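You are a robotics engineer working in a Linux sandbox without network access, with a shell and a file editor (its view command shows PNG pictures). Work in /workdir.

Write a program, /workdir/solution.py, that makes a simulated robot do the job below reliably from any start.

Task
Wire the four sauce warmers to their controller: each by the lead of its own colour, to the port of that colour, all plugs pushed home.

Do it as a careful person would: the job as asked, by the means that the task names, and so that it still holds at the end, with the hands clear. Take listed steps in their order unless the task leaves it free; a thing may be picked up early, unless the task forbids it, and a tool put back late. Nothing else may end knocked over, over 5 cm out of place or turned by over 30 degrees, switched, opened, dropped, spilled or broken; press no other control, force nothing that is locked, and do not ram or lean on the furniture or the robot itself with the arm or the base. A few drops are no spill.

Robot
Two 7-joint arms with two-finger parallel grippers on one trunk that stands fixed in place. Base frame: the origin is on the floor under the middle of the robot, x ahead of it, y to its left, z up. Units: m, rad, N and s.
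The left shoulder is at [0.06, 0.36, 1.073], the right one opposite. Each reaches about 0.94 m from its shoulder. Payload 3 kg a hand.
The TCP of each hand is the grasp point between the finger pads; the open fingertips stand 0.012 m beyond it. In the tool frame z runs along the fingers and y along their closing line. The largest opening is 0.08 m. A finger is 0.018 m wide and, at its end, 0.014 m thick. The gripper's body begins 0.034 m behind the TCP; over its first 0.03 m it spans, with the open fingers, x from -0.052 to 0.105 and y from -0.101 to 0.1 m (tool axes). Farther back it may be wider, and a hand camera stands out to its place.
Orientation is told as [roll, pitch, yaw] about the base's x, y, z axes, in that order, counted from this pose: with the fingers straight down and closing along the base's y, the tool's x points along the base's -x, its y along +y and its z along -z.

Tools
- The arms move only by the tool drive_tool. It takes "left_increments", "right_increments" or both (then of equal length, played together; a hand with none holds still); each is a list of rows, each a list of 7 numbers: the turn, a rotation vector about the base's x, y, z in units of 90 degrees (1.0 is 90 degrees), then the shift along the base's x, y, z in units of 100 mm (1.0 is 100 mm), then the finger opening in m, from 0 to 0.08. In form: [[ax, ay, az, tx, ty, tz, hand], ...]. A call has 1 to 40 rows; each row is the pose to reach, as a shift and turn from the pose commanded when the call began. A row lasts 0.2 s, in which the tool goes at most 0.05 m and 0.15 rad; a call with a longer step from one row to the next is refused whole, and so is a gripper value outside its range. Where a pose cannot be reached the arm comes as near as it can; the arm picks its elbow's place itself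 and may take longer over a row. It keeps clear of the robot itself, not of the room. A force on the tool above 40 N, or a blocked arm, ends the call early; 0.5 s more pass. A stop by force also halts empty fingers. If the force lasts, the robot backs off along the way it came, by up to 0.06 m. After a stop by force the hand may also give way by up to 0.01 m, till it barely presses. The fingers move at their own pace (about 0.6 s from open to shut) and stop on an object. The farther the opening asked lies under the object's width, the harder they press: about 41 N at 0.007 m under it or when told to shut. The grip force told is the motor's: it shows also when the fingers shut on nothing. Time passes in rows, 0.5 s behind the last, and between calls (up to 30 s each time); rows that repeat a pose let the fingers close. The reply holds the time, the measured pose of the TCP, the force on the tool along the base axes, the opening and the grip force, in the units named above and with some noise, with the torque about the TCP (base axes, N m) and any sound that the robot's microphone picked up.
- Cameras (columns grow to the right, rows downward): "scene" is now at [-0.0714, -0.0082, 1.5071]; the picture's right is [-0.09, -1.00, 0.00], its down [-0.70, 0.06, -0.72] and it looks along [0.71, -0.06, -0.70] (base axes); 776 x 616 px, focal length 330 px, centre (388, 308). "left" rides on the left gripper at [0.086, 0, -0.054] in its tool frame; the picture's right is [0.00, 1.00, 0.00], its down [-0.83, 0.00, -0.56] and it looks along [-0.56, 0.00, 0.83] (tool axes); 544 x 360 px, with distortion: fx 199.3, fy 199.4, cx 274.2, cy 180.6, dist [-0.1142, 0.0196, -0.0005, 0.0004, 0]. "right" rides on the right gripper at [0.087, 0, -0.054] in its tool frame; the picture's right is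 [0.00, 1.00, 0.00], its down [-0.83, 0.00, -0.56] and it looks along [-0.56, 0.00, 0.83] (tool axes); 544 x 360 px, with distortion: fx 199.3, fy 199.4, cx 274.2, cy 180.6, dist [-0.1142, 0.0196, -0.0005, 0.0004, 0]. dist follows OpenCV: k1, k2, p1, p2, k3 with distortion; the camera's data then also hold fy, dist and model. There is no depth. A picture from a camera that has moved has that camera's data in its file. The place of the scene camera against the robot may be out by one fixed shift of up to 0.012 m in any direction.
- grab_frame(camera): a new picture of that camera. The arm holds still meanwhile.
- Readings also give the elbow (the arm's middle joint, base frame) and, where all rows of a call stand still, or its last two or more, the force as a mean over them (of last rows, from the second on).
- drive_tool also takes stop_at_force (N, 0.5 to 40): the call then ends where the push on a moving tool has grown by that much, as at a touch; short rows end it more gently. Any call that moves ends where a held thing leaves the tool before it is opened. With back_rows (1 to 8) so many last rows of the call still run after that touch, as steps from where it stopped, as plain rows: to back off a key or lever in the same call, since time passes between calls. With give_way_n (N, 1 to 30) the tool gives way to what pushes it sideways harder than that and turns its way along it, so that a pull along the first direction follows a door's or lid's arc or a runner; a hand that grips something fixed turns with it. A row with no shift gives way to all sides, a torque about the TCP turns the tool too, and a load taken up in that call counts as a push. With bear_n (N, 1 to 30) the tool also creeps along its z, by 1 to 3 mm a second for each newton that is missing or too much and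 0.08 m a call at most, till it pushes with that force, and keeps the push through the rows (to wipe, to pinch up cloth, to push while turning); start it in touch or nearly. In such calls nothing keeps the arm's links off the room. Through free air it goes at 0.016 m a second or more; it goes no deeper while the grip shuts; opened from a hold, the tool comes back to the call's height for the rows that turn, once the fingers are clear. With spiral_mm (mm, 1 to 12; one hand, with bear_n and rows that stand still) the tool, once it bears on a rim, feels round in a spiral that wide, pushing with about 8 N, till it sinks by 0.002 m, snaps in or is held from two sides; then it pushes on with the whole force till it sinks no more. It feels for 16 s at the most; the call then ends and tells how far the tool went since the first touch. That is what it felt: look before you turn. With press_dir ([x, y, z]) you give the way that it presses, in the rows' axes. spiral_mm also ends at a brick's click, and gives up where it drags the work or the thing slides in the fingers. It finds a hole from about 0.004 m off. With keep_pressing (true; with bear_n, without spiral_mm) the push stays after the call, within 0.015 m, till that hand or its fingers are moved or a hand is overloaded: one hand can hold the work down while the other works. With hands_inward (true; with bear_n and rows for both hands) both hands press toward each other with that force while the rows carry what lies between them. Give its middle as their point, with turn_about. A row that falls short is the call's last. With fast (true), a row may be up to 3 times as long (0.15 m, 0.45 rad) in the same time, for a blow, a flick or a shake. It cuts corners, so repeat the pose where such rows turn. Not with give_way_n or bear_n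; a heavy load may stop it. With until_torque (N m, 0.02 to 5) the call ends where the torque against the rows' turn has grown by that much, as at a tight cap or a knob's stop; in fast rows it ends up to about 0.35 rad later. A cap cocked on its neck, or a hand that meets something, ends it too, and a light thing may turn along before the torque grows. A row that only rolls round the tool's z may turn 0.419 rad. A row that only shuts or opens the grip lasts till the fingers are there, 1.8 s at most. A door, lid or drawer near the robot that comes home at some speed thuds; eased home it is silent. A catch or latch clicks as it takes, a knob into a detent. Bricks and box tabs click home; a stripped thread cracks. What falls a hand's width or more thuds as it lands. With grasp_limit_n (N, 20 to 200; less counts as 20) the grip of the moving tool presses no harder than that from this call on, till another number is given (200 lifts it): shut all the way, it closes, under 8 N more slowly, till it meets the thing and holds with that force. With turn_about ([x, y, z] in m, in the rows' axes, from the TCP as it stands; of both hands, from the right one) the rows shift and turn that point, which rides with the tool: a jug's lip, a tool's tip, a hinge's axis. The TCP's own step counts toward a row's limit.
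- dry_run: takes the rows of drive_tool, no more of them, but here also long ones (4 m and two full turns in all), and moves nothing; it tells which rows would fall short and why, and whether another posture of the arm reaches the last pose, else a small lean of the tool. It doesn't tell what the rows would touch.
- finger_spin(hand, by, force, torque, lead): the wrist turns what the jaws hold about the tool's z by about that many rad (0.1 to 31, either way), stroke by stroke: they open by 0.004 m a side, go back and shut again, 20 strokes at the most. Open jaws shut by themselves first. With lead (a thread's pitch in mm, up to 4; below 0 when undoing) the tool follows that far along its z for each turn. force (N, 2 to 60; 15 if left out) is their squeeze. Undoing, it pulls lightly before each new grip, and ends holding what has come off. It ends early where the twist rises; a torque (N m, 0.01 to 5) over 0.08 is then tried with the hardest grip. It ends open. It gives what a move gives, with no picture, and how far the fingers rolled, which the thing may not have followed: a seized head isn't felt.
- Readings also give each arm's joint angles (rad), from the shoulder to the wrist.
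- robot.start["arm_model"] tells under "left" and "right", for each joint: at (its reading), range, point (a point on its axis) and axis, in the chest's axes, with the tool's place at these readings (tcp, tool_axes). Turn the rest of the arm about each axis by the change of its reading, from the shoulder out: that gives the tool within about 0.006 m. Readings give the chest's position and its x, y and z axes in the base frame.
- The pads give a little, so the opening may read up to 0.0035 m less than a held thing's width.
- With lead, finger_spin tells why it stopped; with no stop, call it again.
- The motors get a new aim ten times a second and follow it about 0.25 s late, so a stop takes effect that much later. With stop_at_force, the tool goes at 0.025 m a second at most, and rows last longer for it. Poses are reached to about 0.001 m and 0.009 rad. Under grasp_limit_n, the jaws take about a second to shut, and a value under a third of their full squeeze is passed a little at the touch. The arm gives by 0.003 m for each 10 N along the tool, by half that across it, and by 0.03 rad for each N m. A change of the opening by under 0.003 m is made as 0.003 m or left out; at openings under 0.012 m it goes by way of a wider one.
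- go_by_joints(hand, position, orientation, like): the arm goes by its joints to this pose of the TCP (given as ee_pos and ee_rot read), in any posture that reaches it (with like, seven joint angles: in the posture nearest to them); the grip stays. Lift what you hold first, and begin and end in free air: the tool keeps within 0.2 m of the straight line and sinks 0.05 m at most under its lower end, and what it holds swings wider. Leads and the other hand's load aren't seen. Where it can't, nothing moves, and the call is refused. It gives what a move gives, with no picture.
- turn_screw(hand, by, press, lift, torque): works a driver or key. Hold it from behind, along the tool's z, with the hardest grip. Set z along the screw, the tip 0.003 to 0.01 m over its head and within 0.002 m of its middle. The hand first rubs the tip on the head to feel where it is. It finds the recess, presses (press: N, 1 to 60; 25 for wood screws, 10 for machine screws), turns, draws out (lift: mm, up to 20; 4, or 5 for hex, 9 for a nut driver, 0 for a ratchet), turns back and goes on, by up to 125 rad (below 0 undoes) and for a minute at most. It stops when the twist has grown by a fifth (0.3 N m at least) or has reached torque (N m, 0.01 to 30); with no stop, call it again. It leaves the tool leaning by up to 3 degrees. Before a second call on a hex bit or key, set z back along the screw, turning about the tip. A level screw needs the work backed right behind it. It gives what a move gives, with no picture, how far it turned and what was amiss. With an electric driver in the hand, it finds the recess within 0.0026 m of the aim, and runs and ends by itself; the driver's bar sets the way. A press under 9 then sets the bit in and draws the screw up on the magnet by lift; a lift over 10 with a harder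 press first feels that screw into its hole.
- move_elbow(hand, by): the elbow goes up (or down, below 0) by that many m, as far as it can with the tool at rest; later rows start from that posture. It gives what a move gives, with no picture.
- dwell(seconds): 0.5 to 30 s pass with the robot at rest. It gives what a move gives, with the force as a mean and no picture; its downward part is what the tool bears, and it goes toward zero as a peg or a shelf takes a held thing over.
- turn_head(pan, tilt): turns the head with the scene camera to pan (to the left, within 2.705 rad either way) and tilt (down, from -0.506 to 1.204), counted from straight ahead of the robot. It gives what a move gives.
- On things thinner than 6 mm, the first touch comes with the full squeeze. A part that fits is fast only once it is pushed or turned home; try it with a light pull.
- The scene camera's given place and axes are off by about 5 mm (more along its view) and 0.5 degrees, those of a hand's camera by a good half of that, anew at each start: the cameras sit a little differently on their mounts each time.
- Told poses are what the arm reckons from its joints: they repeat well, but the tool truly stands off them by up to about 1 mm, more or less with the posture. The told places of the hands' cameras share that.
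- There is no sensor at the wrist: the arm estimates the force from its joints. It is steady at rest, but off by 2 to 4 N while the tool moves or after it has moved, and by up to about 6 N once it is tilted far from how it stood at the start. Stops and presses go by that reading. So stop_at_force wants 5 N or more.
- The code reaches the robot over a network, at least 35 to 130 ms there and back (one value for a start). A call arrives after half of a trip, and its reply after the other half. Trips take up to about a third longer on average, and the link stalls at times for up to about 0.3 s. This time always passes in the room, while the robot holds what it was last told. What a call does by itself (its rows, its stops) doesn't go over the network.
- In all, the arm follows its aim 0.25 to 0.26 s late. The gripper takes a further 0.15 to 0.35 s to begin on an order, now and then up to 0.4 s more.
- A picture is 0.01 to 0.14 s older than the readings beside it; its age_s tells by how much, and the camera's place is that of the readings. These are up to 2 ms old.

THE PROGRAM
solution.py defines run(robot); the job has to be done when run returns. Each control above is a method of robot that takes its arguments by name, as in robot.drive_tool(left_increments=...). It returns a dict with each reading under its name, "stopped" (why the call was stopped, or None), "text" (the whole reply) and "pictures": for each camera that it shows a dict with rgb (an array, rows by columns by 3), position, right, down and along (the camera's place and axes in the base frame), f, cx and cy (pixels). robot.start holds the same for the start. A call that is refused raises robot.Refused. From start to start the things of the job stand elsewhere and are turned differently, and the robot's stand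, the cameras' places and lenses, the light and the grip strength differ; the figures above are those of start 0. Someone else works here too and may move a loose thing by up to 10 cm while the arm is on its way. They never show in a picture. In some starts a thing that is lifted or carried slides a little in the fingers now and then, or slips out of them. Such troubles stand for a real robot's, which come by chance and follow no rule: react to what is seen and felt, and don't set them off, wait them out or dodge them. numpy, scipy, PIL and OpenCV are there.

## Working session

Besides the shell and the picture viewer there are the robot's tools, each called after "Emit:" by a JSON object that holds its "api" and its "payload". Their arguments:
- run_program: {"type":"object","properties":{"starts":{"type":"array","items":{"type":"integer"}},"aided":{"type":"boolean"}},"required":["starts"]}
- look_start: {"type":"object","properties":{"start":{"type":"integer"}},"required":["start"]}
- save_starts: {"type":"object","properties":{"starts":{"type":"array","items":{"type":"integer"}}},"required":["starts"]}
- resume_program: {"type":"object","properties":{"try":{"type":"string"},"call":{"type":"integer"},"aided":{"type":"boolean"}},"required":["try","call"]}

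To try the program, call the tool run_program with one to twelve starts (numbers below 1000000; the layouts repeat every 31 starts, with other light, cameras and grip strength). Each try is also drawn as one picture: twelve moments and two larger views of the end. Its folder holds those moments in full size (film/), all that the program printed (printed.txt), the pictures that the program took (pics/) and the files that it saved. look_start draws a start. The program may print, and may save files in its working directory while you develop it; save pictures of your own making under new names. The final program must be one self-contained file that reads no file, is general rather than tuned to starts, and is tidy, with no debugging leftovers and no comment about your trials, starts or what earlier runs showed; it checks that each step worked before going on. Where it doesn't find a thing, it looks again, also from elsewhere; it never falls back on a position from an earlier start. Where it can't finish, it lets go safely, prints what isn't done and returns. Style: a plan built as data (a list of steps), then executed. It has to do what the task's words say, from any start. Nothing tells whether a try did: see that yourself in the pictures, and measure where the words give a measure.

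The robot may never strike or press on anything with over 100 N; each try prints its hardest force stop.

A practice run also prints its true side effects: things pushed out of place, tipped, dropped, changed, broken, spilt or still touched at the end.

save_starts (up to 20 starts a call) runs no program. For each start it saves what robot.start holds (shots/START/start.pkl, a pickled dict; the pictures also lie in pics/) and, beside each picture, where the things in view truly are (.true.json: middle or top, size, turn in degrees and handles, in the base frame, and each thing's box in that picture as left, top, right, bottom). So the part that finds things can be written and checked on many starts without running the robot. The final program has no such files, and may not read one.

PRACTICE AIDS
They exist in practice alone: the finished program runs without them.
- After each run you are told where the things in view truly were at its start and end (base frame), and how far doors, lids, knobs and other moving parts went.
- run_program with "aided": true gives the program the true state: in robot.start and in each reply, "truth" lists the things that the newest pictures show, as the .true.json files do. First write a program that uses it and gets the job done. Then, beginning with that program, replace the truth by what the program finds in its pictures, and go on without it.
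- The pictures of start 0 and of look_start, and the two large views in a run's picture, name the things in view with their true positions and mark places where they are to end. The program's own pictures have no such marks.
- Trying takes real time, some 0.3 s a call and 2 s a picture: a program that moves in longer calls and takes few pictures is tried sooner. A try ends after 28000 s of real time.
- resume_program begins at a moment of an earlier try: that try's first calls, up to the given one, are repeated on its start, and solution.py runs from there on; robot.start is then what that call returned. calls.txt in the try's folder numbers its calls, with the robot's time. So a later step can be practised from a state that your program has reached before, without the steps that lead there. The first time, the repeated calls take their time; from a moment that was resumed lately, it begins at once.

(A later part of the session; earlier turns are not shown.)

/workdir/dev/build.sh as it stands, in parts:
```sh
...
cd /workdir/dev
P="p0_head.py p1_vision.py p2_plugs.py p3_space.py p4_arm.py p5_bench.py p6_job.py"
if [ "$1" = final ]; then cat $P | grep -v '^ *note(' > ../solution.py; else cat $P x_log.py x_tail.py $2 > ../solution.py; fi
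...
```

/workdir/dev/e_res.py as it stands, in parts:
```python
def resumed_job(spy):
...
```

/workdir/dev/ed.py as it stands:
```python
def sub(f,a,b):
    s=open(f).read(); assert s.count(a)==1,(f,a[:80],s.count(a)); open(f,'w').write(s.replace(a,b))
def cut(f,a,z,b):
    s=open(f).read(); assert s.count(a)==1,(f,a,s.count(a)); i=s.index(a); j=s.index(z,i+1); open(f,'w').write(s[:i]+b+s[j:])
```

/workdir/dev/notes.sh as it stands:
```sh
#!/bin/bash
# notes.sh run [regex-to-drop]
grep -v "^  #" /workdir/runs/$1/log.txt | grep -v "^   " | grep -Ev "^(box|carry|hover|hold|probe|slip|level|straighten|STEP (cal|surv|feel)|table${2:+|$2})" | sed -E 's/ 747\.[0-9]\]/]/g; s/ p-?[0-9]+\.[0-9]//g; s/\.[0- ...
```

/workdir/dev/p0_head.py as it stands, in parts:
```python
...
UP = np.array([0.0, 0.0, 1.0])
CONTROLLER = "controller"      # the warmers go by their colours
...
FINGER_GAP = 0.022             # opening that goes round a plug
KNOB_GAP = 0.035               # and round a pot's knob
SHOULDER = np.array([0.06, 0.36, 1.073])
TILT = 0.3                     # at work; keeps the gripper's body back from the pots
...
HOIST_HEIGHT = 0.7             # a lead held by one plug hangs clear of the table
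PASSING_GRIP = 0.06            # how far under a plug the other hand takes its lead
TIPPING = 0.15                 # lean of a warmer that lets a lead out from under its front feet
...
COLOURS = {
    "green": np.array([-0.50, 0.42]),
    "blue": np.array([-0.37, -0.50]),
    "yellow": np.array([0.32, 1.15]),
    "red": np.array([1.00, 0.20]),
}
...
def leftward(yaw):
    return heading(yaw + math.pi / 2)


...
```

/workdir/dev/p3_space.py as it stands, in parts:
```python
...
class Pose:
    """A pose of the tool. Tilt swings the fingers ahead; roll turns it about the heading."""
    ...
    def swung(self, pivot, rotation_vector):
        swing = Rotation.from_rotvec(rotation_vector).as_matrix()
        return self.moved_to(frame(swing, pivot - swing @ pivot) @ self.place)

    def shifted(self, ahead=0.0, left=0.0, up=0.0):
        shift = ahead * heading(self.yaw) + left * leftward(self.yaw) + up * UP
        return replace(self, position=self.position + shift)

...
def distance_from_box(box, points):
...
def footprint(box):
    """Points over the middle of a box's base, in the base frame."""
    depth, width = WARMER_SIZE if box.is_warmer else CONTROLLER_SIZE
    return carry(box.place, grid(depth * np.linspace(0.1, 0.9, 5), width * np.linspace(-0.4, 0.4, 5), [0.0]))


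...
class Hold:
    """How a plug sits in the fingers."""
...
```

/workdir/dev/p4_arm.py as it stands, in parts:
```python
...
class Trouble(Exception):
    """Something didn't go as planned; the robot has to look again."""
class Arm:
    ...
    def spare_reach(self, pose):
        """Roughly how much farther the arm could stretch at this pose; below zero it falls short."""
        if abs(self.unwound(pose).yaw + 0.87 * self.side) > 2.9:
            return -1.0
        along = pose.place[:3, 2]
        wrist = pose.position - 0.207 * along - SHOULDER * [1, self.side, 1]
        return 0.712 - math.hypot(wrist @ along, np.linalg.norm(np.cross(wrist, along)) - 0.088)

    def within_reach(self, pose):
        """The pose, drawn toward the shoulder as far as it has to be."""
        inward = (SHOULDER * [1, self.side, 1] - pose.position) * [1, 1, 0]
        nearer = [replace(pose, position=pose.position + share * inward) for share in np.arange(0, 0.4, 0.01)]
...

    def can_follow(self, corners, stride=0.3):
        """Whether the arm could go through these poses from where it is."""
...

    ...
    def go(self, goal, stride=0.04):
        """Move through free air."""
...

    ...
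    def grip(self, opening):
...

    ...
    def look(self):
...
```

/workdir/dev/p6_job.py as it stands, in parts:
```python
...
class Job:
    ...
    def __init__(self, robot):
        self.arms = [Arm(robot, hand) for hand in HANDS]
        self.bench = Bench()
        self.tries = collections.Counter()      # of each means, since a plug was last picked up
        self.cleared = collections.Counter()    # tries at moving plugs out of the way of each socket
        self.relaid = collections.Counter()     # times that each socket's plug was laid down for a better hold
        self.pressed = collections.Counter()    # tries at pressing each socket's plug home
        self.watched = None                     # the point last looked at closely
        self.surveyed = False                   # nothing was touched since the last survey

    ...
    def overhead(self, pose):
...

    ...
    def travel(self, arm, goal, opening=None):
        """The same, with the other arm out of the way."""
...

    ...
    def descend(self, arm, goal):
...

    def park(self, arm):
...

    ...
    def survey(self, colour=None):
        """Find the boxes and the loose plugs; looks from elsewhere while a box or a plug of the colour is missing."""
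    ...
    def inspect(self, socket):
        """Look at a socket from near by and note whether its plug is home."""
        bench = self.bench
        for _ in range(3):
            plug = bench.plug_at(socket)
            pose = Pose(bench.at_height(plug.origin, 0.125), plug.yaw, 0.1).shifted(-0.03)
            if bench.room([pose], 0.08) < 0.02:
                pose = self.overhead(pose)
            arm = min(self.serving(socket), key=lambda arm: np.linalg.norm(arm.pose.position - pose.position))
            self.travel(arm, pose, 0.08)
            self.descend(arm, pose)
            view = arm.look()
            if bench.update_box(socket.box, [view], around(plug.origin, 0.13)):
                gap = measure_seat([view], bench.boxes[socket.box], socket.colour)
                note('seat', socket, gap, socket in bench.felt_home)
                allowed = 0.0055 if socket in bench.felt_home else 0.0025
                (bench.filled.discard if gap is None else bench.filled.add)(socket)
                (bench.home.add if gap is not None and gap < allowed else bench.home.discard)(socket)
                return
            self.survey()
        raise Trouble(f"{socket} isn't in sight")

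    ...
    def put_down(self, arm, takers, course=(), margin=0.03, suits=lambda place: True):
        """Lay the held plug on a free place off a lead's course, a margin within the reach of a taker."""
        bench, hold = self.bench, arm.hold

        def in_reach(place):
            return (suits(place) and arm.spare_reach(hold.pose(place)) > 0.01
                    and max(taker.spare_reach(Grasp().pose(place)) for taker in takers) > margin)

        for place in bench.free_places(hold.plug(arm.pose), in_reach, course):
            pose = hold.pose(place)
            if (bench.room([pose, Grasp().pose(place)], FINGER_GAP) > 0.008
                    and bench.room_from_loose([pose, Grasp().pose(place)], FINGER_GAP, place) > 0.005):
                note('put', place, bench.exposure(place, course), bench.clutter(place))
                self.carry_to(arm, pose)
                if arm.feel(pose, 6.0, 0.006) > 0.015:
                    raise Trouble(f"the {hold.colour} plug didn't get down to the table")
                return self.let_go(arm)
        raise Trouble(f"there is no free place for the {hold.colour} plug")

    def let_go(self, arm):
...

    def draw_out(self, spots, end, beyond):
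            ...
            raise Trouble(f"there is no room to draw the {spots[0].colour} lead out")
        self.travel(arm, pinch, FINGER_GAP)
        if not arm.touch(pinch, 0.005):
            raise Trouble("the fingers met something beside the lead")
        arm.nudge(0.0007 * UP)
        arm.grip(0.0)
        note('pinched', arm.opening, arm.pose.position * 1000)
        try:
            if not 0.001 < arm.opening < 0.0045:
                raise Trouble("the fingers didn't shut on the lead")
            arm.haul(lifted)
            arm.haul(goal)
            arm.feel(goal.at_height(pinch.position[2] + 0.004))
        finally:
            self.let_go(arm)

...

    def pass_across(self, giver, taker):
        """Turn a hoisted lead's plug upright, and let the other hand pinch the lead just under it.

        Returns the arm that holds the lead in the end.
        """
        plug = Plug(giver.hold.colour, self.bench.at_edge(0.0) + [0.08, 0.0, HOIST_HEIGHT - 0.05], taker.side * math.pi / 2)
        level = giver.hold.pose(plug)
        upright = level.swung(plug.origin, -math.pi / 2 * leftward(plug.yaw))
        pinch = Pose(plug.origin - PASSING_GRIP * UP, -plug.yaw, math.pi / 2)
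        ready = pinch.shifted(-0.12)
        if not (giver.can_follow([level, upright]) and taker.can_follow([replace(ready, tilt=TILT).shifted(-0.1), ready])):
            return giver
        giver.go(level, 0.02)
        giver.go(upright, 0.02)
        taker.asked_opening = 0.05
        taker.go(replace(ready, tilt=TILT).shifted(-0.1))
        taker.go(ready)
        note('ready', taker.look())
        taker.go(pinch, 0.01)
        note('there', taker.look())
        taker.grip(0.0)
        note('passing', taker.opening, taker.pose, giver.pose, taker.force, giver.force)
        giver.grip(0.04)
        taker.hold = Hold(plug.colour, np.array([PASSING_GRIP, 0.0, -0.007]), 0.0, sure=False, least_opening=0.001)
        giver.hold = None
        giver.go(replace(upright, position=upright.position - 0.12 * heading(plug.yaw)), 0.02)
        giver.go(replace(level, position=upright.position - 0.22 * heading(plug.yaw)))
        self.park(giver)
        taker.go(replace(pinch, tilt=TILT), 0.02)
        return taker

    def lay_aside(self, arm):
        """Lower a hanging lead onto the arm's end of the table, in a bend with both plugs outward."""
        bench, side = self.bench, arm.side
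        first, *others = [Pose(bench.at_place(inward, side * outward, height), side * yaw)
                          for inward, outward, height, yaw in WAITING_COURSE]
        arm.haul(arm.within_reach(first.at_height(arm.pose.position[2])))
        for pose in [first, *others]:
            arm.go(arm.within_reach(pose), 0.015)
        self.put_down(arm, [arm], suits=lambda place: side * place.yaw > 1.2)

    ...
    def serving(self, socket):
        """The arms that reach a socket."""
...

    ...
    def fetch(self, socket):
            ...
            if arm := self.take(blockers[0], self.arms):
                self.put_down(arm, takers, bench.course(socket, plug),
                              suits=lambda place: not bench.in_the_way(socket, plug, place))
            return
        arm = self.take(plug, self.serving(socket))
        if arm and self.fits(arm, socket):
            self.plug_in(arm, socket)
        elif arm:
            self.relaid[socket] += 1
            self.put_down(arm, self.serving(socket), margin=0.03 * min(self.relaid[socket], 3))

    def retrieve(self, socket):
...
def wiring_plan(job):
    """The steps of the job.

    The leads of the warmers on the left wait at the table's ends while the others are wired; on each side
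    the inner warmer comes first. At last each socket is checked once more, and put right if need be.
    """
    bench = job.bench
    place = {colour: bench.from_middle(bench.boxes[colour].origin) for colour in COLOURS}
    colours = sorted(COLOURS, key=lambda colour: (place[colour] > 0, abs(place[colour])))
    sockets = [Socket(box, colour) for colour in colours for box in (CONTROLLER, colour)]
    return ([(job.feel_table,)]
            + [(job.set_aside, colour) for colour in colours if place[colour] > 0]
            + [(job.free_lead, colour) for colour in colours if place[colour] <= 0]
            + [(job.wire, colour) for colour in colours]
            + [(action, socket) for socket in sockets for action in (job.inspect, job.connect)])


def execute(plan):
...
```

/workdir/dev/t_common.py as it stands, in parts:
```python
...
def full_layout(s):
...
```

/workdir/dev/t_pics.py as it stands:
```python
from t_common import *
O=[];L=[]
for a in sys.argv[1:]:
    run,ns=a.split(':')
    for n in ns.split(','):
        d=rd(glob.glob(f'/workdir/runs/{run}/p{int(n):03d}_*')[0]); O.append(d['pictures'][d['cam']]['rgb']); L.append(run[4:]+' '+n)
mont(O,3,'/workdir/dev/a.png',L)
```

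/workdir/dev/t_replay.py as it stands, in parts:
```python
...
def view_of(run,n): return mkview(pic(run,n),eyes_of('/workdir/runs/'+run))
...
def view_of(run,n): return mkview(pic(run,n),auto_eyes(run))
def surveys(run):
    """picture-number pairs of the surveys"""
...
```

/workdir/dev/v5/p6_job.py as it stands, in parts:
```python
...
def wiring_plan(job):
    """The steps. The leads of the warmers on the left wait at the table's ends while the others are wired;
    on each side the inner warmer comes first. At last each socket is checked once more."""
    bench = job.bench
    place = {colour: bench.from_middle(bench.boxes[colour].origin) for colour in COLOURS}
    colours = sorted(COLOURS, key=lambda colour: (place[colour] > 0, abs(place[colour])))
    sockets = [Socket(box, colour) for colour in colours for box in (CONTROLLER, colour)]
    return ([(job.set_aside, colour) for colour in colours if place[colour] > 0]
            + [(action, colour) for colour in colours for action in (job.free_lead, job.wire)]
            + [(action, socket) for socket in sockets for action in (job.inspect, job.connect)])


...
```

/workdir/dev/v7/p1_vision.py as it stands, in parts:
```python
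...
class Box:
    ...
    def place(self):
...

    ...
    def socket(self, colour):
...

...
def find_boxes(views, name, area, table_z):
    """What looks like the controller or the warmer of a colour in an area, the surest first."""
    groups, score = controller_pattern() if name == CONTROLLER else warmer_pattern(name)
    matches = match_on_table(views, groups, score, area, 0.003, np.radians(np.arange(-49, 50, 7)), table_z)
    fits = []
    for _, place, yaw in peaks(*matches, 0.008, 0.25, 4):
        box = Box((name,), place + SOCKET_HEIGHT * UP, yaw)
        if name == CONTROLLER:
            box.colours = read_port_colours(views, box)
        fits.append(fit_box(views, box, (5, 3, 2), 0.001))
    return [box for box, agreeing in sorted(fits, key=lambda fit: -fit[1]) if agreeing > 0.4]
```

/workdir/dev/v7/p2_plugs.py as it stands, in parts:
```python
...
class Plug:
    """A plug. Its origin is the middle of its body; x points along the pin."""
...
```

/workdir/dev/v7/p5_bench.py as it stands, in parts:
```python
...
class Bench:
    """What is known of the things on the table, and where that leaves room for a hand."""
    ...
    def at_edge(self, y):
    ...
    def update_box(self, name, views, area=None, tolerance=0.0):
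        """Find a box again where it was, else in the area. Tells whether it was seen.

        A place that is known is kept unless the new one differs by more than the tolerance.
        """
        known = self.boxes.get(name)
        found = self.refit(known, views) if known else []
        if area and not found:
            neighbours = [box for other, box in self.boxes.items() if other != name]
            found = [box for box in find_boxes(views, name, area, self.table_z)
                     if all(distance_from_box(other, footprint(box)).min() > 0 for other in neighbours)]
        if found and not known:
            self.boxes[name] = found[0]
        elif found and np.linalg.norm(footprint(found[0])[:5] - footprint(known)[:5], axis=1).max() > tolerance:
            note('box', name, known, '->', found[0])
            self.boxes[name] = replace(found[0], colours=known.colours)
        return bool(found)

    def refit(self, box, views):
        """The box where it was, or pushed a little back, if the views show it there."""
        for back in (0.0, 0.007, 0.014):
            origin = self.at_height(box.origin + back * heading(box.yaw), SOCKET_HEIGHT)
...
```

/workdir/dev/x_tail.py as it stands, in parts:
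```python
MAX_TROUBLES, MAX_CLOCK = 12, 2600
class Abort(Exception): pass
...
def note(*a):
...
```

Emit:
{"api": "run_program", "payload": {"starts": [0], "aided": true}}

```text
start 0: the program ran to its end; ended at 33 s after 37 calls; force stops 0; side effects: none; picture: runs/049_start0/film.png
truly, at the start (base frame, m): red lead middle [0.65, -0.385, 0.742]; red plug middle [0.612, -0.239, 0.746], turned -68.0 degrees; red plug middle [0.655, -0.234, 0.746], turned 11.0 degrees; yellow lead middle [0.64, 0.295, 0.742]; yellow plug middle [0.623, 0.145, 0.747], turned -90.0 degrees; yellow plug middle [0.665, 0.146, 0.746], turned 74.0 degrees; green lead middle [0.717, -0.239, 0.742]; green plug middle [0.628, -0.117, 0.746], turned -128.0 degrees; green plug middle [0.667, -0.097, 0.746], turned 28.0 degrees; blue lead middle [0.612, 0.151, 0.742]; blue plug middle [0.668, 0.011, 0.746], turned 163.0 degrees; blue plug middle [0.706, 0.033, 0.746], turned 130.0 degrees; gravy warmer middle [0.851, 0.295, 0.808], turned -84.0 degrees; curry warmer middle [0.86, 0.14, 0.808], turned -90.0 degrees
truly, at the end (base frame, m): red lead middle [0.65, -0.385, 0.742]; red plug middle [0.612, -0.239, 0.746], turned -68.0 degrees; red plug middle [0.655, -0.234, 0.746], turned 11.0 degrees; yellow lead middle [0.64, 0.295, 0.742]; yellow plug middle [0.623, 0.145, 0.747], turned -90.0 degrees; yellow plug middle [0.665, 0.146, 0.746], turned 74.0 degrees; green lead middle [0.717, -0.239, 0.742]; green plug middle [0.628, -0.117, 0.746], turned -128.0 degrees; green plug middle [0.667, -0.097, 0.746], turned 28.0 degrees; blue lead middle [0.612, 0.151, 0.742]; blue plug middle [0.668, 0.011, 0.746], turned 163.0 degrees; blue plug middle [0.706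, 0.033, 0.746], turned 130.0 degrees
0.58 1.39 1.57 R ok | Rb row 13, 14, 15, 16 (row 13: the arm is stretched; short by 0.001 m and | L ok
0.58 1.39 1.3 R ok | Rb row 13, 14, 15, 16 (row 13: the arm is stretched; short by 0.001 m and | L ok
0.63 1.39 1.57 R ok | Rb row 13, 14, 15, 16, 17 (row 13: the arm is stretched; short by 0.001 m | L ok
0.63 1.39 1.3 R ok | Rb row 13, 14, 15, 16 (row 13: the arm is stretched; short by 0.001 m and | L ok
0.58 1.33 1.57 R ok | Rb row 13, 14, 15, 16 (row 13: the arm is stretched; short by 0.001 m and | L ok
0.58 1.33 1.3 R ok | Rb row 13, 14, 15, 16 (row 13: the arm is stretched; short by 0.001 m and | L ok
[ 0.065  0.021  0.244  1.838  1.943  1.374 -1.936]
0.04 [0.5999 0.039  1.3298] [ 0.405 -0.012 -0.157  1.88   1.639  1.333 -1.874] None [ 0.5 -1.  -0.6] []
0.02 [0.6002 0.0209 1.3296] [ 0.421  0.003 -0.14   1.864  1.662  1.304 -1.878] None [-0.3  0.3  0. ] []
0.01 [0.5997 0.0096 1.33  ] [ 0.431  0.01  -0.126  1.85   1.658  1.278 -1.873] None [-0.1  0.6  1.4] []
0 [0.6005 0.0004 1.3297] [ 0.44   0.023 -0.117  1.836  1.665  1.262 -1.873] None [-0.7 -0.5  1.2] []
-0.01 [ 0.5997 -0.0102  1.3309] [ 0.449  0.031 -0.106  1.827  1.681  1.246 -1.874] None [ 1.1 -0.6  0.5] []
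```

```bash
cd /workdir/dev; ls ../runs/049_start0/*.pkl; python3 t_pics.py 049_start0:2,3,4
```

```text
../runs/049_start0/p001__scene.pkl
../runs/049_start0/p002__scene.pkl
../runs/049_start0/p003__left.pkl
../runs/049_start0/p004__right.pkl
```

View /workdir/dev/a.png

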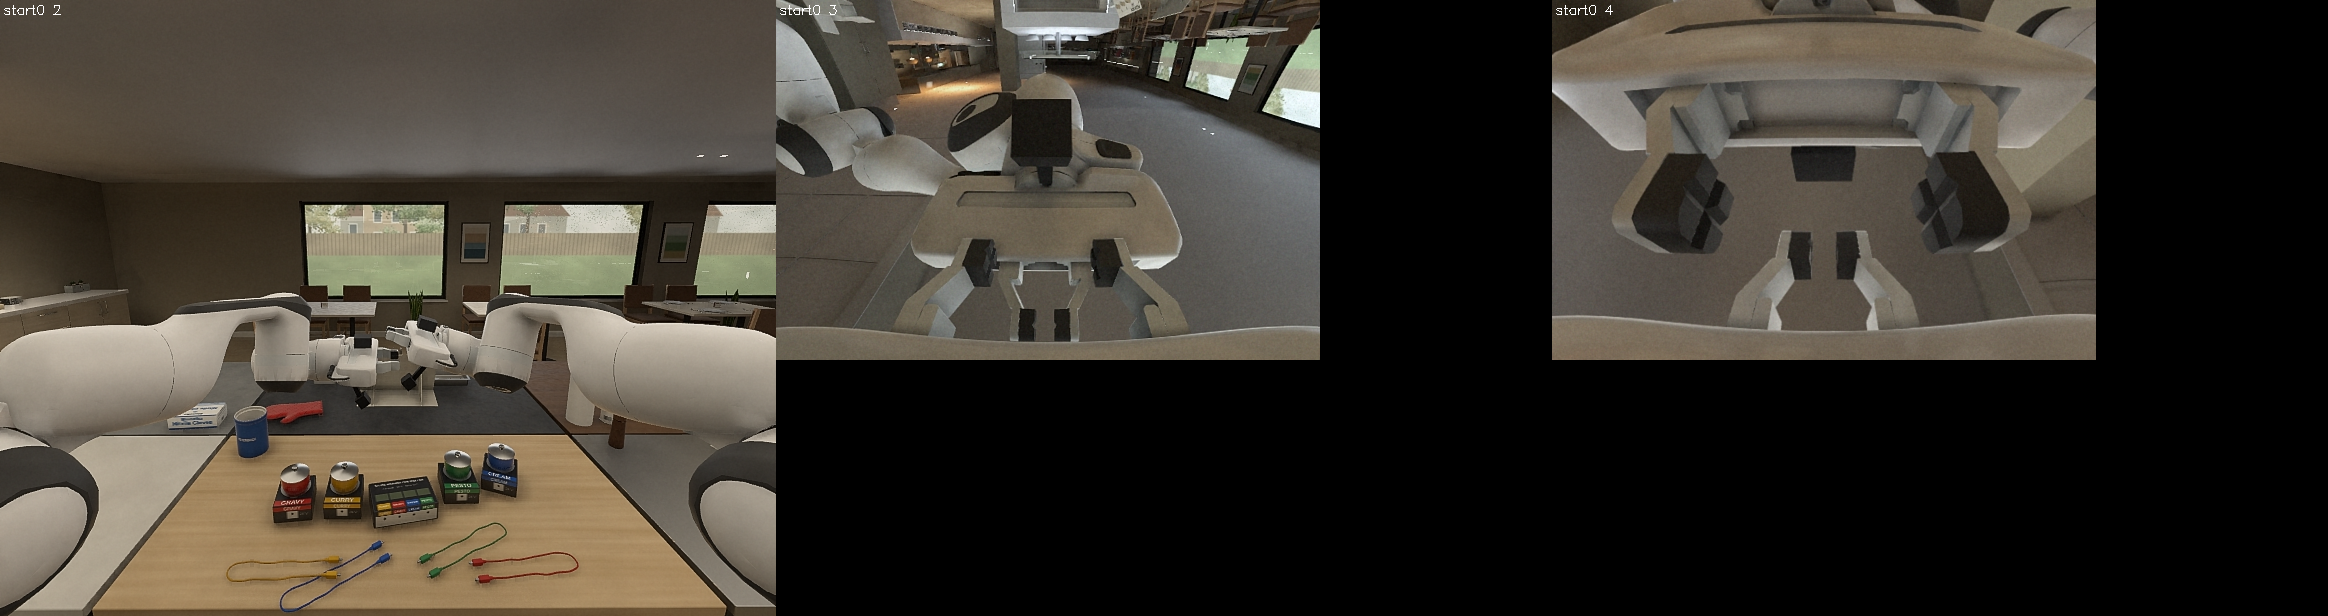

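```bash
cd /workdir/dev; cat > /tmp/e.py <<'E'
from ed import *
cut('p6_job.py','    def pass_across(self, giver, taker):','    def lay_aside(self, arm):','''    def pass_across(self, giver, taker):
        """Turn a hoisted lead's plug upright, and let the other hand pinch the lead just under it.

        Returns the arm that holds the lead in the end.
        """
        plug = Plug(giver.hold.colour, self.bench.at_edge(0.0) + [0.08, 0.0, HOIST_HEIGHT - 0.05], taker.side * math.pi / 2)
        upright = giver.hold.pose(plug).swung(plug.origin, -math.pi / 2 * leftward(plug.yaw))
        pinch = Pose(plug.origin - PASSING_GRIP * UP, -plug.yaw, math.pi / 2)
        ways = {giver: [giver.within_reach(replace(giver.pose, yaw=upright.yaw)), upright],
                taker: [replace(pinch, tilt=TILT).shifted(-0.35), pinch.shifted(-0.12)]}
        if giver.hold.backward or not all(arm.can_follow(way, 0.08) for arm, way in ways.items()):
            return giver
        taker.grip(0.05)
        try:
            for arm, way in ways.items():
                for pose in way:
                    arm.go(pose, 0.025)
            for ahead in (0.0, 0.012, -0.012):
                taker.go(pinch.shifted(ahead), 0.01)
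                note('there', taker.look(), giver.look())
                taker.grip(0.0)
                note('passing', taker.opening, taker.pose, giver.pose, taker.force, giver.force)
                if THINNEST < taker.opening < 0.0045:
                    taker.hold = Hold(plug.colour, np.array([PASSING_GRIP, 0.0, -0.007]), 0.0, least_opening=THINNEST)
                    giver.hold = None
                    giver.grip(0.04)
                    note('passed', taker.look(), giver.look())
                    return taker
                taker.grip(0.05)
            return giver
        finally:
            for arm in sorted(ways, key=lambda arm: arm.is_holding):
                arm.go(arm.pose.shifted(-0.1), 0.02)
                arm.go(ways[arm][0], 0.025)
                if not arm.is_holding:
                    self.park(arm)

''')
sub('p6_job.py','''if not 0.001 < arm.opening < 0.0045:''','''if not THINNEST < arm.opening < 0.0045:''')
sub('p0_head.py','''KNOB_GAP = 0.035 ''','''THINNEST = 0.001               # fingers that shut farther than this hold nothing, not even a lead
KNOB_GAP = 0.035 ''')
E
PYTHONPATH=. python3 /tmp/e.py; cat e_res.py > e_tmp.py; cat >> e_tmp.py <<'E'

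def _run(spy):
    job = resumed_job(spy)
    execute([(job.bring_over, 'red'), (job.wire, 'red')]); job.survey()
E
sed -i 's/MAX_TROUBLES, MAX_CLOCK = 12, 2600/MAX_TROUBLES, MAX_CLOCK = 8, 2600/' x_tail.py; ./build.sh dev e_tmp.py; grep -h "^pinched" ../runs/04[3-6]*/log.txt | cut -c1-15 | sort | uniq -c
```

```text
2338 solution.py
      1 pinched 0.0027 
      1 pinched 0.0032 
```

Emit:
{"api": "resume_program", "payload": {"try": "046_start73", "call": 459, "aided": true}}

```text
start 73: the program ran to its end; ended at 1607 s after 271 calls; force stops 0; side effects: none; picture: runs/050_start73/film.png
truly, at the start (base frame, m): red lead middle [0.641, -0.188, 0.742]; red plug middle [0.609, -0.041, 0.746], turned -71.0 degrees; red plug middle [0.653, -0.038, 0.746], turned 8.0 degrees; yellow lead middle [0.673, 0.248, 0.742]; yellow plug middle [0.711, 0.114, 0.746], turned 69.0 degrees; yellow plug middle [0.755, 0.117, 0.746], turned 110.0 degrees; green lead middle [0.757, -0.18, 0.742]; green plug middle [0.712, -0.049, 0.746], turned 171.0 degrees; green plug middle [0.75, -0.027, 0.746], turned 102.0 degrees; blue lead middle [0.717, 0.411, 0.742]; blue plug middle [0.701, 0.267, 0.746], turned 73.0 degrees; blue plug middle [0.744, 0.26, 0.746], turned 86.0 degrees; gravy warmer middle [0.836, 0.453, 0.808], turned -79.0 degrees; curry warmer middle [0.846, 0.282, 0.808], turned -85.0 degrees; pesto warmer middle [0.86, -0.09, 0.808], turned -90.0 degrees; cream warmer middle [0.852, -0.226, 0.808], turned -94.0 degrees
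truly, at the end (base frame, m): red lead middle [0.717, 0.273, 0.774]; red plug middle [0.758, 0.439, 0.773], turned -143.0 degrees; red plug middle [0.789, 0.123, 0.774], turned -94.0 degrees; yellow lead middle [0.722, 0.262, 0.755]; yellow plug middle [0.793, 0.167, 0.774], turned -56.0 degrees; yellow plug middle [0.767, 0.275, 0.774], turned 23.0 degrees; green lead middle [0.647, -0.041, 0.752]; green plug middle [0.781, -0.09, 0.774], turned -12.0 degrees; green plug middle [0.782, 0.035, 0.774], turned -58.0 degrees; blue lead middle [0.653, -0.068, 0.755]; blue plug middle [0.773, -0.22, 0.774], turned -112.0 degrees; blue plug middle [0.786, 0.079, 0.774], turned -120.0 degrees; cream warmer middle [0.852, -0.226, 0.808], turned -94.0 degrees; curry warmer middle [0.846, 0.282, 0.808], turned -85.0 degrees; pesto warmer middle [0.86, -0.09, 0.808], turned -90.0 degrees; warmer controller middle [0.862, 0.096, 0.771], turned -94.0 degrees
```

```bash
cd /workdir/dev; ./notes.sh 050_start73 | cut -c1-170; grep "^passing" ../runs/050_start73/log.txt | cut -c1-50; python3 t_pics.py 050_start73:21,22,23,24,25,26,27,28,29
```

```text
filled the blue warmer the green port the yellow warmer the yellow port the green warmer the blue port
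STEP bring_over red @34 p16
bring over red[632 -490. 746] y258 red[726. -533 746] y256 @38 p18
take red[632 -490 746] y259 0.2812 right G(a0 u0.00 t0.30 r0.00 c1 e0) @42 p19
hoisted P[536. -345. 1440.] y-101 t0.30 r-0.00 [0 1. -0] @53 p20
put red[779. -529 746] y-86 0.0000 0.0000 @62 p20
bring over red[686. -544 746] y236 red[778 -531 746] y-86 @73 p22
take red[685 -542 746] y242 0.4337 right G(a0 u0.22 t0.30 r0.00 c1 e0) @77 p23
hoisted P[541. -387. 1440.] y-103 t0.29 r0.00 [0 1 -0] @88 p24
put red[727. -544 746] y-86 0.0000 0.0040 @97 p24
bring over red[651 -516. 746] y273 red[731 -548 746] y254 @108 p26
take red[651 -515 746] y272 0.3401 right G(a0 u0.00 t0.30 r0.00 c1 e0) @112 p27
hoisted P[566. -365. 1441.] y-86 t0.30 r0.00 [0 1 1] @123 p28
there <<run_path>.View object at 0x7f12992509e0> <<run_path>.View object at 0x7f1299250b00> @134 p30
passing 0.0032 P[632. -1. 1329.] y-90 t1.57 r0.00 P[632. -10. 1387.] y90 t1.86 r-0.00 [-4 4 -0] [-2 3 0] @135 p30
passed <<run_path>.View object at 0x7f1299250b00> <<run_path>.View object at 0x7f12992509e0> @138 p32
put red[727. 760 746] y86 0.0000 0.0000 @150 p32
bring over @161 p34
STEP wire red @161 p34
fetch the red port red[765 727 746] y7 red[598 652 746] y90 | way red[598 652 746] y90 @164 p35
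take red[599 656 746] y92 0.2409 left G(a0 u0.00 t0.30 r0.00 c1 e0) @167 p36
put red[649. 670 746] y86 0.0000 0.0000 @174 p37
fetch the red port red[766 724 746] y15 red[647 669 746] y86 | way @188 p40
take red[766 724 746] y15 0.1097 left G(a0 u0.00 t0.30 r0.00 c1 e0) @189 p40
seat the red port 0.0012 True @221 p44
fetch the red warmer red[656 537. 746] y99 | way @229 p47
take red[656 537. 746] y99 0.3719 left G(a0 u0.00 t0.30 r0.00 c1 e0) @230 p47
seat the red warmer 0.0021 True @266 p51
passing 0.0032 P[ 632.   -1. 1329.] y-90 t1.57 r0.
```

View /workdir/dev/a.png

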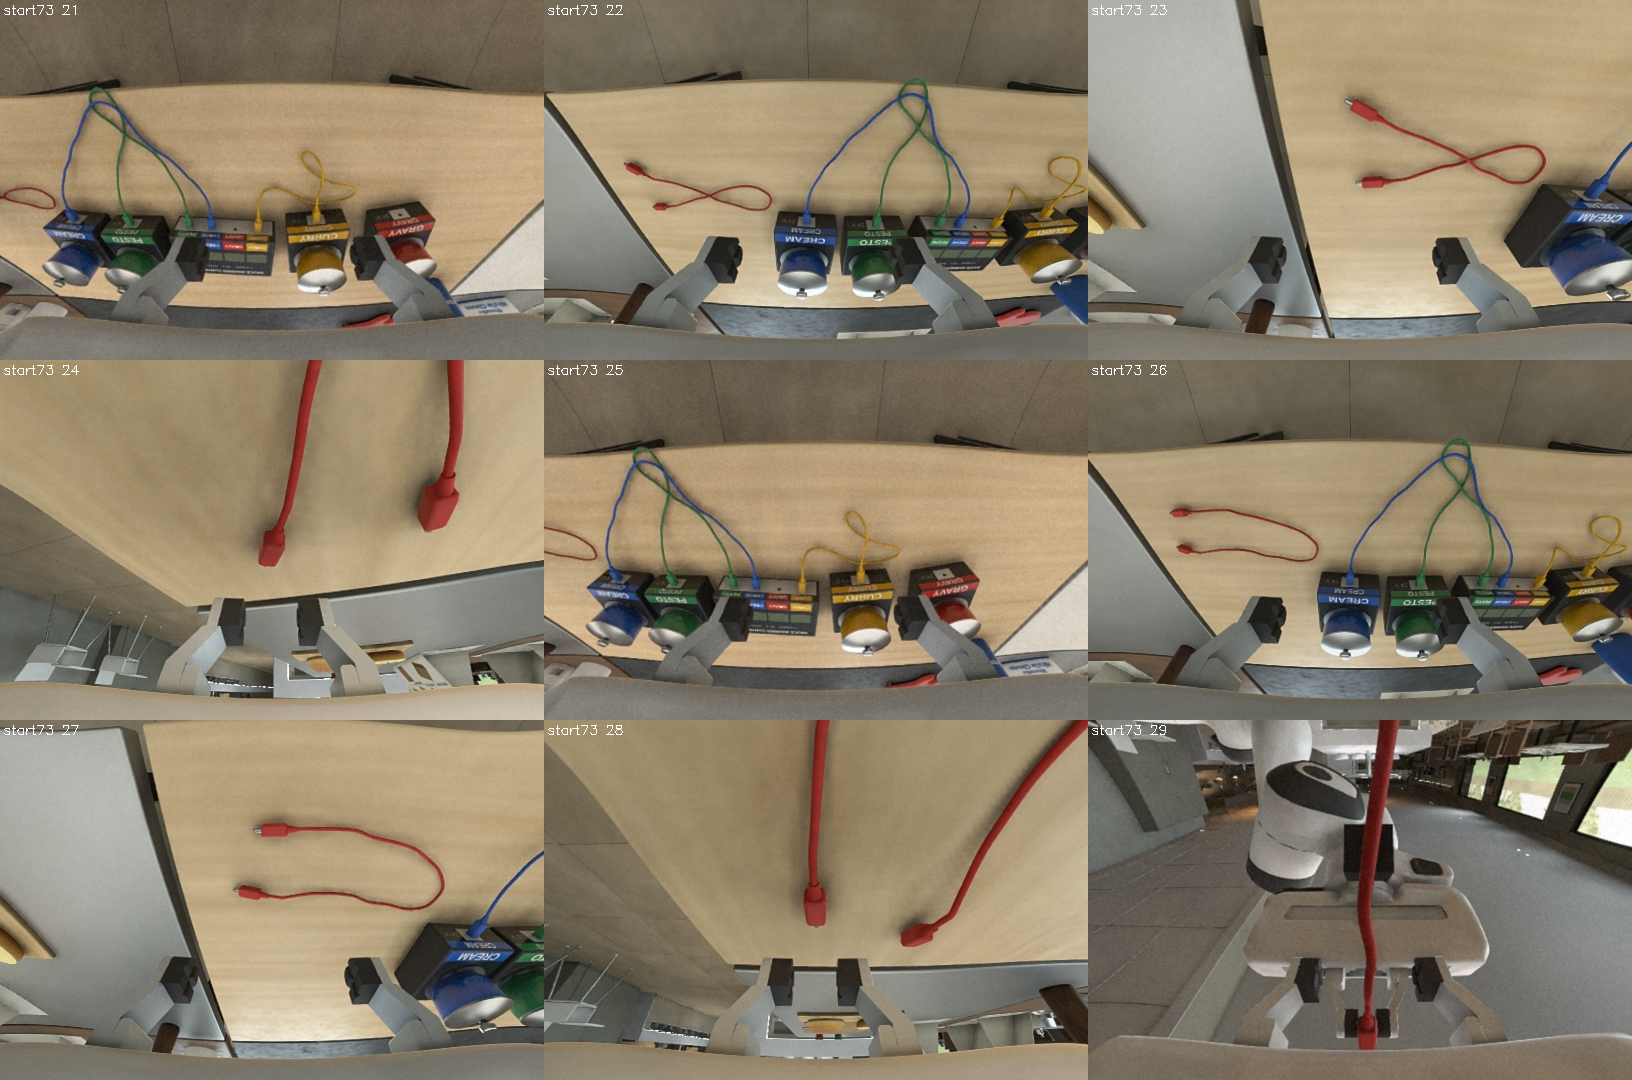

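```bash
cd /workdir/dev; grep -A3 "^hoisted" ../runs/050_start73/log.txt | grep dry | cut -c1-260; awk '/^passed/,/^bring/' ../runs/050_start73/log.txt | cut -c1-150; python3 t_pics.py 050_start73:30,31,32,33,34,35
```

```text
  #54 dry [('right hand would fall short', 'row 5, 6, 7, 8, 9, 10 (row 5: the arm is stretched; short by 0.002 m and 2.513 rad; another posture of the arm reaches the last pose)')] 1.1s
  #89 dry [('right hand would fall short', 'row 5, 6, 7, 8, 9, 10 (row 5: the arm is stretched; short by 0.001 m and 2.513 rad; another posture of the arm reaches the last pose)')] 1.1s
  #124 dry [] 0.2s
  #125 dry [] 0.3s
passed <<run_path>.View object at 0x7f1299250b00> <<run_path>.View object at 0x7f12992509e0> @138 p32
  #139 [1311.3 4s] r5 [0.6325, -0.1088, 1.3873] [-3.134, -1.278, -1.574] F [-1.0, 2.3, -0.3] op 0.0403   
  #140 [1314.7 8s] r13 [0.5601, -0.365, 1.4409] [-0.005, -0.307, 1.569] F [0.6, 2.8, 0.6] op 0.0403   
  #141 [1317.8 8s] r13 [0.471, -0.4195, 1.0091] [0.003, 0.007, 0.0] F [-1.1, 0.6, 3.2] op 0.0403   
  #142 [1319.4 4s] l5 [0.6312, 0.0995, 1.3301] [2.993, -1.567, 1.719] F [-4.8, 1.5, 1.2] op 0.0032   
  #143 [1322.2 7s] l11 [0.6327, 0.3515, 1.3296] [-0.004, -0.299, -1.567] F [-2.8, -1.0, -0.2] op 0.0032   
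  #144 [1334.4 30s] l15 [0.5682, 0.6353, 1.3293] [0.007, -0.3, -1.567] F [-2.8, -0.4, 0.1] op 0.0032 {'stop_at_force': 10.0}  
  #145 [1335.8 4s] l4 [0.5986, 0.6499, 1.2904] [0.002, -0.298, -1.576] F [-3.0, -0.2, 0.0] op 0.0032   
  #146 [1338.4 6s] l10 [0.6318, 0.5605, 1.1804] [-0.002, -0.3, -1.574] F [-1.6, 2.3, 0.2] op 0.0032   
  #147 [1340.9 7s] l9 [0.6621, 0.5206, 1.1199] [-0.004, -0.302, -0.515] F [-3.5, 1.2, 1.3] op 0.0032   
  #148 [1343.1 6s] l8 [0.7027, 0.5199, 1.0694] [0.003, -0.3, 0.522] F [-2.5, -0.8, 1.9] op 0.0032   
  #149 [1345.5 7s] l9 [0.7311, 0.5598, 1.0101] [-0.004, -0.298, 1.568] F [-0.9, -1.6, 1.6] op 0.0032   
  #150 [1349.1 11s] l15 [0.7324, 0.7202, 0.8603] [0.0, -0.3, 1.571] F [-2.2, -3.7, 1.4] op 0.0032   
put red[727.  760.1 746.5] y86 p0.0 0.0000 0.0000 @150 p32
carry 0.0980 0.0000 @150 p32
  #151 [1351.3 6s] l2 [0.7321, 0.7205, 0.8378] [0.0, -0.3, 1.573] F [-0.3, -3.0, 1.9] op 0.0032 {'stop_at_force': 10.0}  
  #152 [1353.0 5s] l3 [0.7228, 0.7, 0.8384] [0.0, -0.005, 1.501] F [-2.2, 0.2, 1.1] op 0.0032 {'stop_at_force': 10.0}  
  #153 [1355.7 8s] l20 [0.7229, 0.7, 0.8032] [0.0, -0.007, 1.501] F [-3.2, -1.4, 3.7] op 0.0032 {'stop_at_force': 6.0} stopped in row 11 (left hand): 
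  #154 [1358.9 9s] l13 [0.723, 0.7003, 0.7533] [0.005, 0.002, 1.501] F [-3.5, -1.2, 2.2] op 0.0032 {'stop_at_force': 6.0}  
  #155 [1360.1 3s] l2 [0.7229, 0.7007, 0.7533] [0.005, 0.009, 1.494] F [-2.5, -1.4, 0.9] op 0.0223   
  #156 [1361.4 1s] l4 [0.7231, 0.7003, 0.7834] [0.005, 0.009, 1.494] F [-2.9, -1.0, -0.1] op 0.0223   
  #157 [1363.6 2s] r7 [0.5999, -0.2006, 0.9806] [0.002, -0.004, 0.002] F [0.7, 1.5, 1.5] op 0.08   
  #158 pic 33 right
  #159 [1365.4 1s] l6 [0.7223, 0.7005, 0.9099] [0.004, 0.007, 1.494] F [-3.7, -1.2, -0.1] op 0.0223   
  #160 [1368.7 3s] l13 [0.5999, 0.1992, 0.9806] [-0.002, 0.0, 0.002] F [-3.4, -1.5, 0.8] op 0.0798   
  #161 pic 34 left
bring over @161 p34
```

View /workdir/dev/a.png

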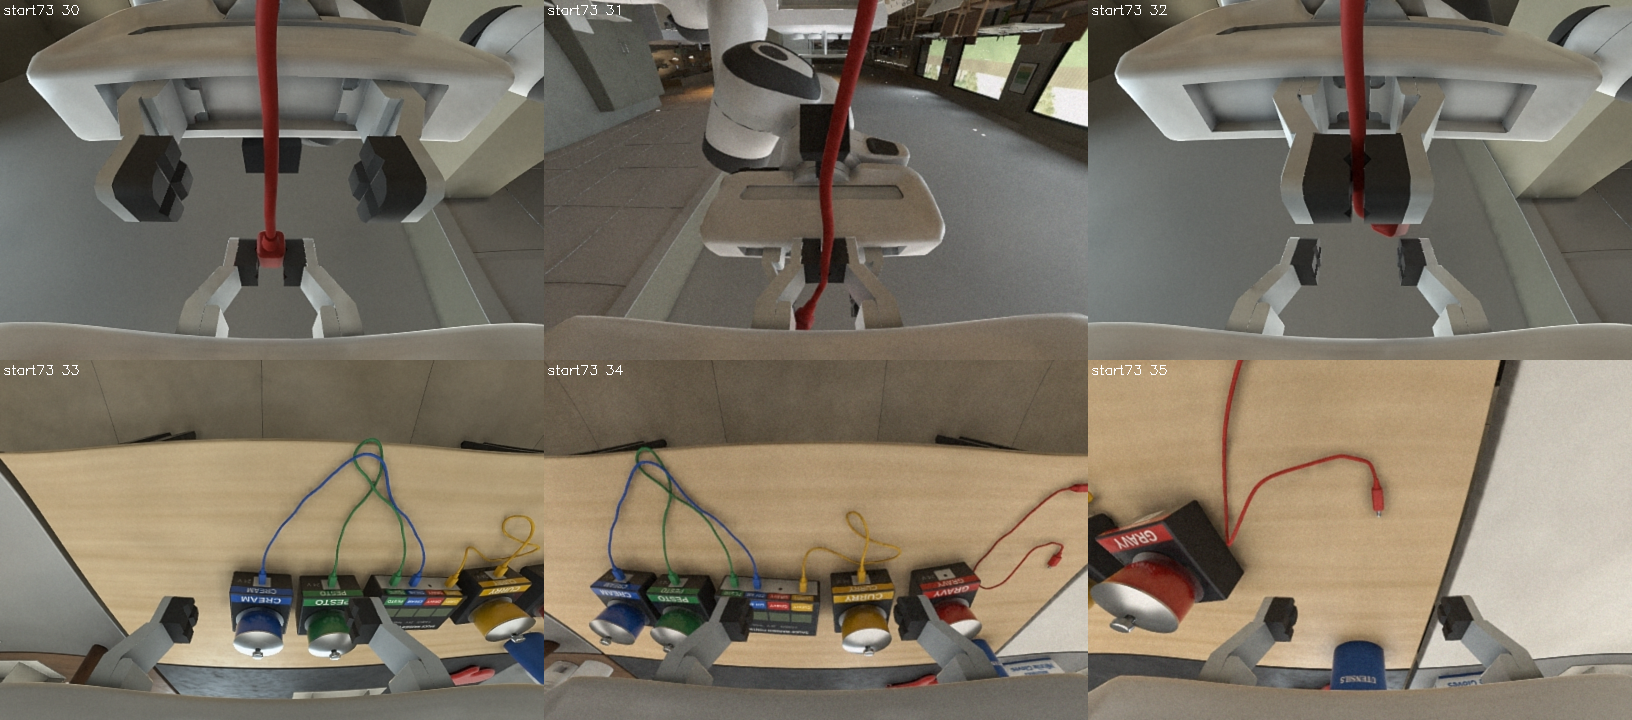

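```bash
cd /workdir/dev; cat > /tmp/e.py <<'E'
from ed import *
sub('p0_head.py','PASSING_GRIP = 0.06 ','PASSING_GRIP = 0.045')
sub('p6_job.py','''        ways = {giver: [giver.within_reach(replace(giver.pose, yaw=upright.yaw)), upright],
                taker: [replace(pinch, tilt=TILT).shifted(-0.35), pinch.shifted(-0.12)]}
''','''        giver.go(giver.within_reach(replace(giver.pose, yaw=upright.yaw)))
        ways = {giver: [giver.pose, upright], taker: [replace(pinch, tilt=TILT).shifted(-0.35), pinch.shifted(-0.12)]}
''')
sub('p6_job.py','''                note('there', taker.look(), giver.look())
''','')
sub('p6_job.py','''                    note('passed', taker.look(), giver.look())
''','''                    note('passed', bool(taker.look()))
''')
sub('p6_job.py','''note('passing', taker.opening, taker.pose, giver.pose, taker.force, giver.force)''','''note('passing', taker.opening, ahead)''')
# relaid places
sub('p6_job.py','''        self.relaid = collections.Counter()     # times that each socket's plug was laid down for a better hold
''','''        self.relaid = collections.defaultdict(list)     # where each socket's plug was laid down for a better hold
''')
sub('p6_job.py','''                return self.let_go(arm)
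        raise Trouble(f"there is no free place''','''                self.let_go(arm)
                return place
        raise Trouble(f"there is no free place''')
sub('p6_job.py','''            self.relaid[socket] += 1
            self.put_down(arm, self.serving(socket), margin=0.03 * min(self.relaid[socket], 3))
''','''            self.lay_afresh(arm, socket)

    def lay_afresh(self, arm, socket):
        """Lay a plug down for a better hold, each time somewhere else. If that goes on, look at the socket again."""
        places = self.relaid[socket]
        places.append(self.put_down(arm, self.serving(socket), margin=0.03 * min(len(places) + 1, 3), suits=lambda place: all(
            np.linalg.norm(place.origin - earlier.origin) > 0.05 for earlier in places[-3:])))
        if len(places) % 3 == 0:
            self.inspect(socket)
''')
sub('p6_job.py','''            self.travel(arm, pose, 0.08)
            self.descend(arm, pose)
            view = arm.look()
            if bench.update_box(socket.box''','''            if arm.spare_reach(pose) < 0.01:
                pose = arm.within_reach(self.overhead(pose))
            self.travel(arm, pose, 0.08)
            self.descend(arm, pose)
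            view = arm.look()
            if bench.update_box(socket.box''')
sub('p6_job.py','''            + [(job.wire, colour) for colour in colours]
''','''            + [(action, colour) for colour in colours
               for action in ((job.bring_over, job.wire) if place[colour] > 0 else (job.wire,))]
''')
# boxes in sight
sub('p5_bench.py','''        known = self.boxes.get(name)
        found = self.refit(known, views) if known else []
        if area and not found:
            neighbours = [box for other, box in self.boxes.items() if other != name]
            found = [box for box in find_boxes(views, name, area, self.table_z)
                     if all(distance_from_box(other, footprint(box)).min() > 0 for other in neighbours)]
''','''        known = self.boxes.get(name)
        neighbours = [box for other, box in self.boxes.items() if other != name]

        def is_clear(points):
            return all(distance_from_box(other, points).min() > 0 for other in neighbours)

        def is_in_sight(box):
            return any(is_clear(np.linspace(view.camera[:3, 3], box.origin, 100)) for view in views)

        if known and not is_in_sight(known):
            return False
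        found = self.refit(known, views) if known else []
        if area and not found:
            found = [box for box in find_boxes(views, name, area, self.table_z)
                     if is_clear(footprint(box)) and is_in_sight(box)]
''')
sub('p1_vision.py','if agreeing > 0.4]','if agreeing > 0.5]')
E
PYTHONPATH=. python3 /tmp/e.py; cat > t_tmp.py <<'E'
from t_replay import *
np.set_printoptions(precision=3)
for run in sys.argv[1:]:
    s=int(run.split('start')[1])%31; B=full_layout(s)[0]; S=surveys(run)
    b=Bench(); V=[view_of(run,n) for n in S[0]]
    for n in (CONTROLLER,*COLOURS): b.update_box(n,V,(.6,1.05,-.65,.65),.005)
    print(run,'first',{n:round(1000*np.linalg.norm(b.boxes[n].origin-B[n].origin)) if n in b.boxes else None for n in B})
    b.boxes=dict(B)
    for ns in S[1:40:5]:
        V=[view_of(run,n) for n in ns]
        print(' ',ns,[(int(b.update_box(n,V,(.6,1.05,-.65,.65),.005)),round(1000*np.linalg.norm(b.boxes[n].origin-B[n].origin))) for n in B],flush=True)
E
python3 t_tmp.py 046_start70 046_start76 046_start68 046_start72; grep "^box" ../runs/046_start72/log.txt | grep blue
```

```text
046_start70 first {'red': 1, 'yellow': 1, 'controller': 1, 'green': 2, 'blue': None}
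  (15, 16) [(1, 0), (1, 0), (1, 0), (1, 0), (0, 0)]
  (43, 44) [(1, 0), (1, 0), (1, 0), (1, 0), (0, 0)]
  (66, 67) [(1, 0), (1, 0), (1, 0), (1, 0), (0, 0)]
  (86, 87) [(1, 0), (1, 0), (1, 0), (1, 0), (0, 0)]
  (112, 113) [(1, 0), (1, 0), (1, 0), (1, 0), (0, 0)]
  (146, 147) [(1, 0), (1, 0), (1, 0), (1, 0), (0, 0)]
  (181, 182) [(1, 0), (1, 0), (1, 0), (1, 0), (0, 0)]
  (213, 214) [(1, 0), (1, 0), (1, 0), (1, 0), (0, 0)]
046_start76 first {'red': 5, 'yellow': 4, 'green': 2, 'controller': 3, 'blue': None}
  (15, 16) [(1, 0), (1, 0), (1, 0), (1, 0), (1, 4)]
  (41, 42) [(1, 0), (1, 0), (1, 0), (1, 0), (1, 4)]
  (71, 72) [(1, 0), (1, 0), (1, 0), (1, 0), (1, 4)]
046_start68 first {'yellow': None, 'green': 1, 'controller': 1, 'blue': 2, 'red': 2}
  (12, 13) [(1, 0), (1, 6), (1, 0), (1, 7), (1, 0)]
  (39, 40) [(1, 0), (1, 2), (1, 0), (1, 2), (1, 0)]
  (74, 75) [(1, 0), (1, 2), (1, 0), (1, 2), (1, 0)]
046_start72 first {'red': 2, 'yellow': 2, 'controller': 1, 'green': 4, 'blue': 5}
  (12, 13) [(1, 0), (1, 0), (1, 0), (1, 0), (1, 5)]
  (41, 42) [(1, 0), (1, 0), (1, 0), (1, 0), (1, 5)]
  (78, 79) [(1, 0), (1, 0), (1, 0), (1, 0), (1, 5)]
  (98, 99) [(1, 0), (1, 0), (1, 0), (1, 0), (1, 5)]
box blue [ 760.7 -442.   774.1] y-13.0 -> [ 763.5 -442.5  775.2] y-12.9 @124 p27
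box blue [ 763.5 -442.5  775.2] y-12.9 -> [ 766.1 -444.1  773.7] y-13.2 @266 p52
box blue [ 766.1 -444.1  773.7] y-13.2 -> [ 765.9 -443.2  774.2] y-13.6 @304 p54
box blue [ 765.9 -443.2  774.2] y-13.6 -> [ 760.3 -440.1  775. ] y-13.6 @309 p56
box blue [ 760.3 -440.1  775. ] y-13.6 -> [ 765.8 -426.8  773. ] y-22.9 @557 p103
box blue [ 765.8 -426.8  773. ] y-22.9 -> [ 769.  -426.5  774. ] y-23.3 @609 p112
```

```bash
cd /workdir/dev; sed -i 's/if agreeing > 0.5\]/if agreeing > 0.45]/' p1_vision.py; grep -n "agreeing > 0.45" p1_vision.py; sed -i 's/MAX_TROUBLES, MAX_CLOCK = 8, 2600/MAX_TROUBLES, MAX_CLOCK = 10, 2600/' x_tail.py; ./build.sh dev; cat sum.sh
```

```text
428:    return [box for box, agreeing in sorted(fits, key=lambda fit: -fit[1]) if agreeing > 0.45]
2339 solution.py
#!/bin/bash
# sum.sh NNN : troubles, stops, and odd events of each start
for d in /workdir/runs/$1_start*; do echo "== $(basename $d) takes $(grep -c '^take' $d/log.txt) puts $(grep -c '^put' $d/log.txt) tows $(grep -c '^tow' $d/log.txt) rakes $(grep -c '^rake' $d/log.txt) seats: $(grep '^seat' $d/log.txt | tail -8 | awk '{printf "%.1f%s ", $5*1000, ($6=="True"?"":"?")}')"
grep -E "^(TROUBLE|hanging|tipped|Trace|haul stop)|passed its limit" $d/log.txt | sed -E 's/ F \[.*passed its limit.*/ LIMIT/' | cut -c1-130; done
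```

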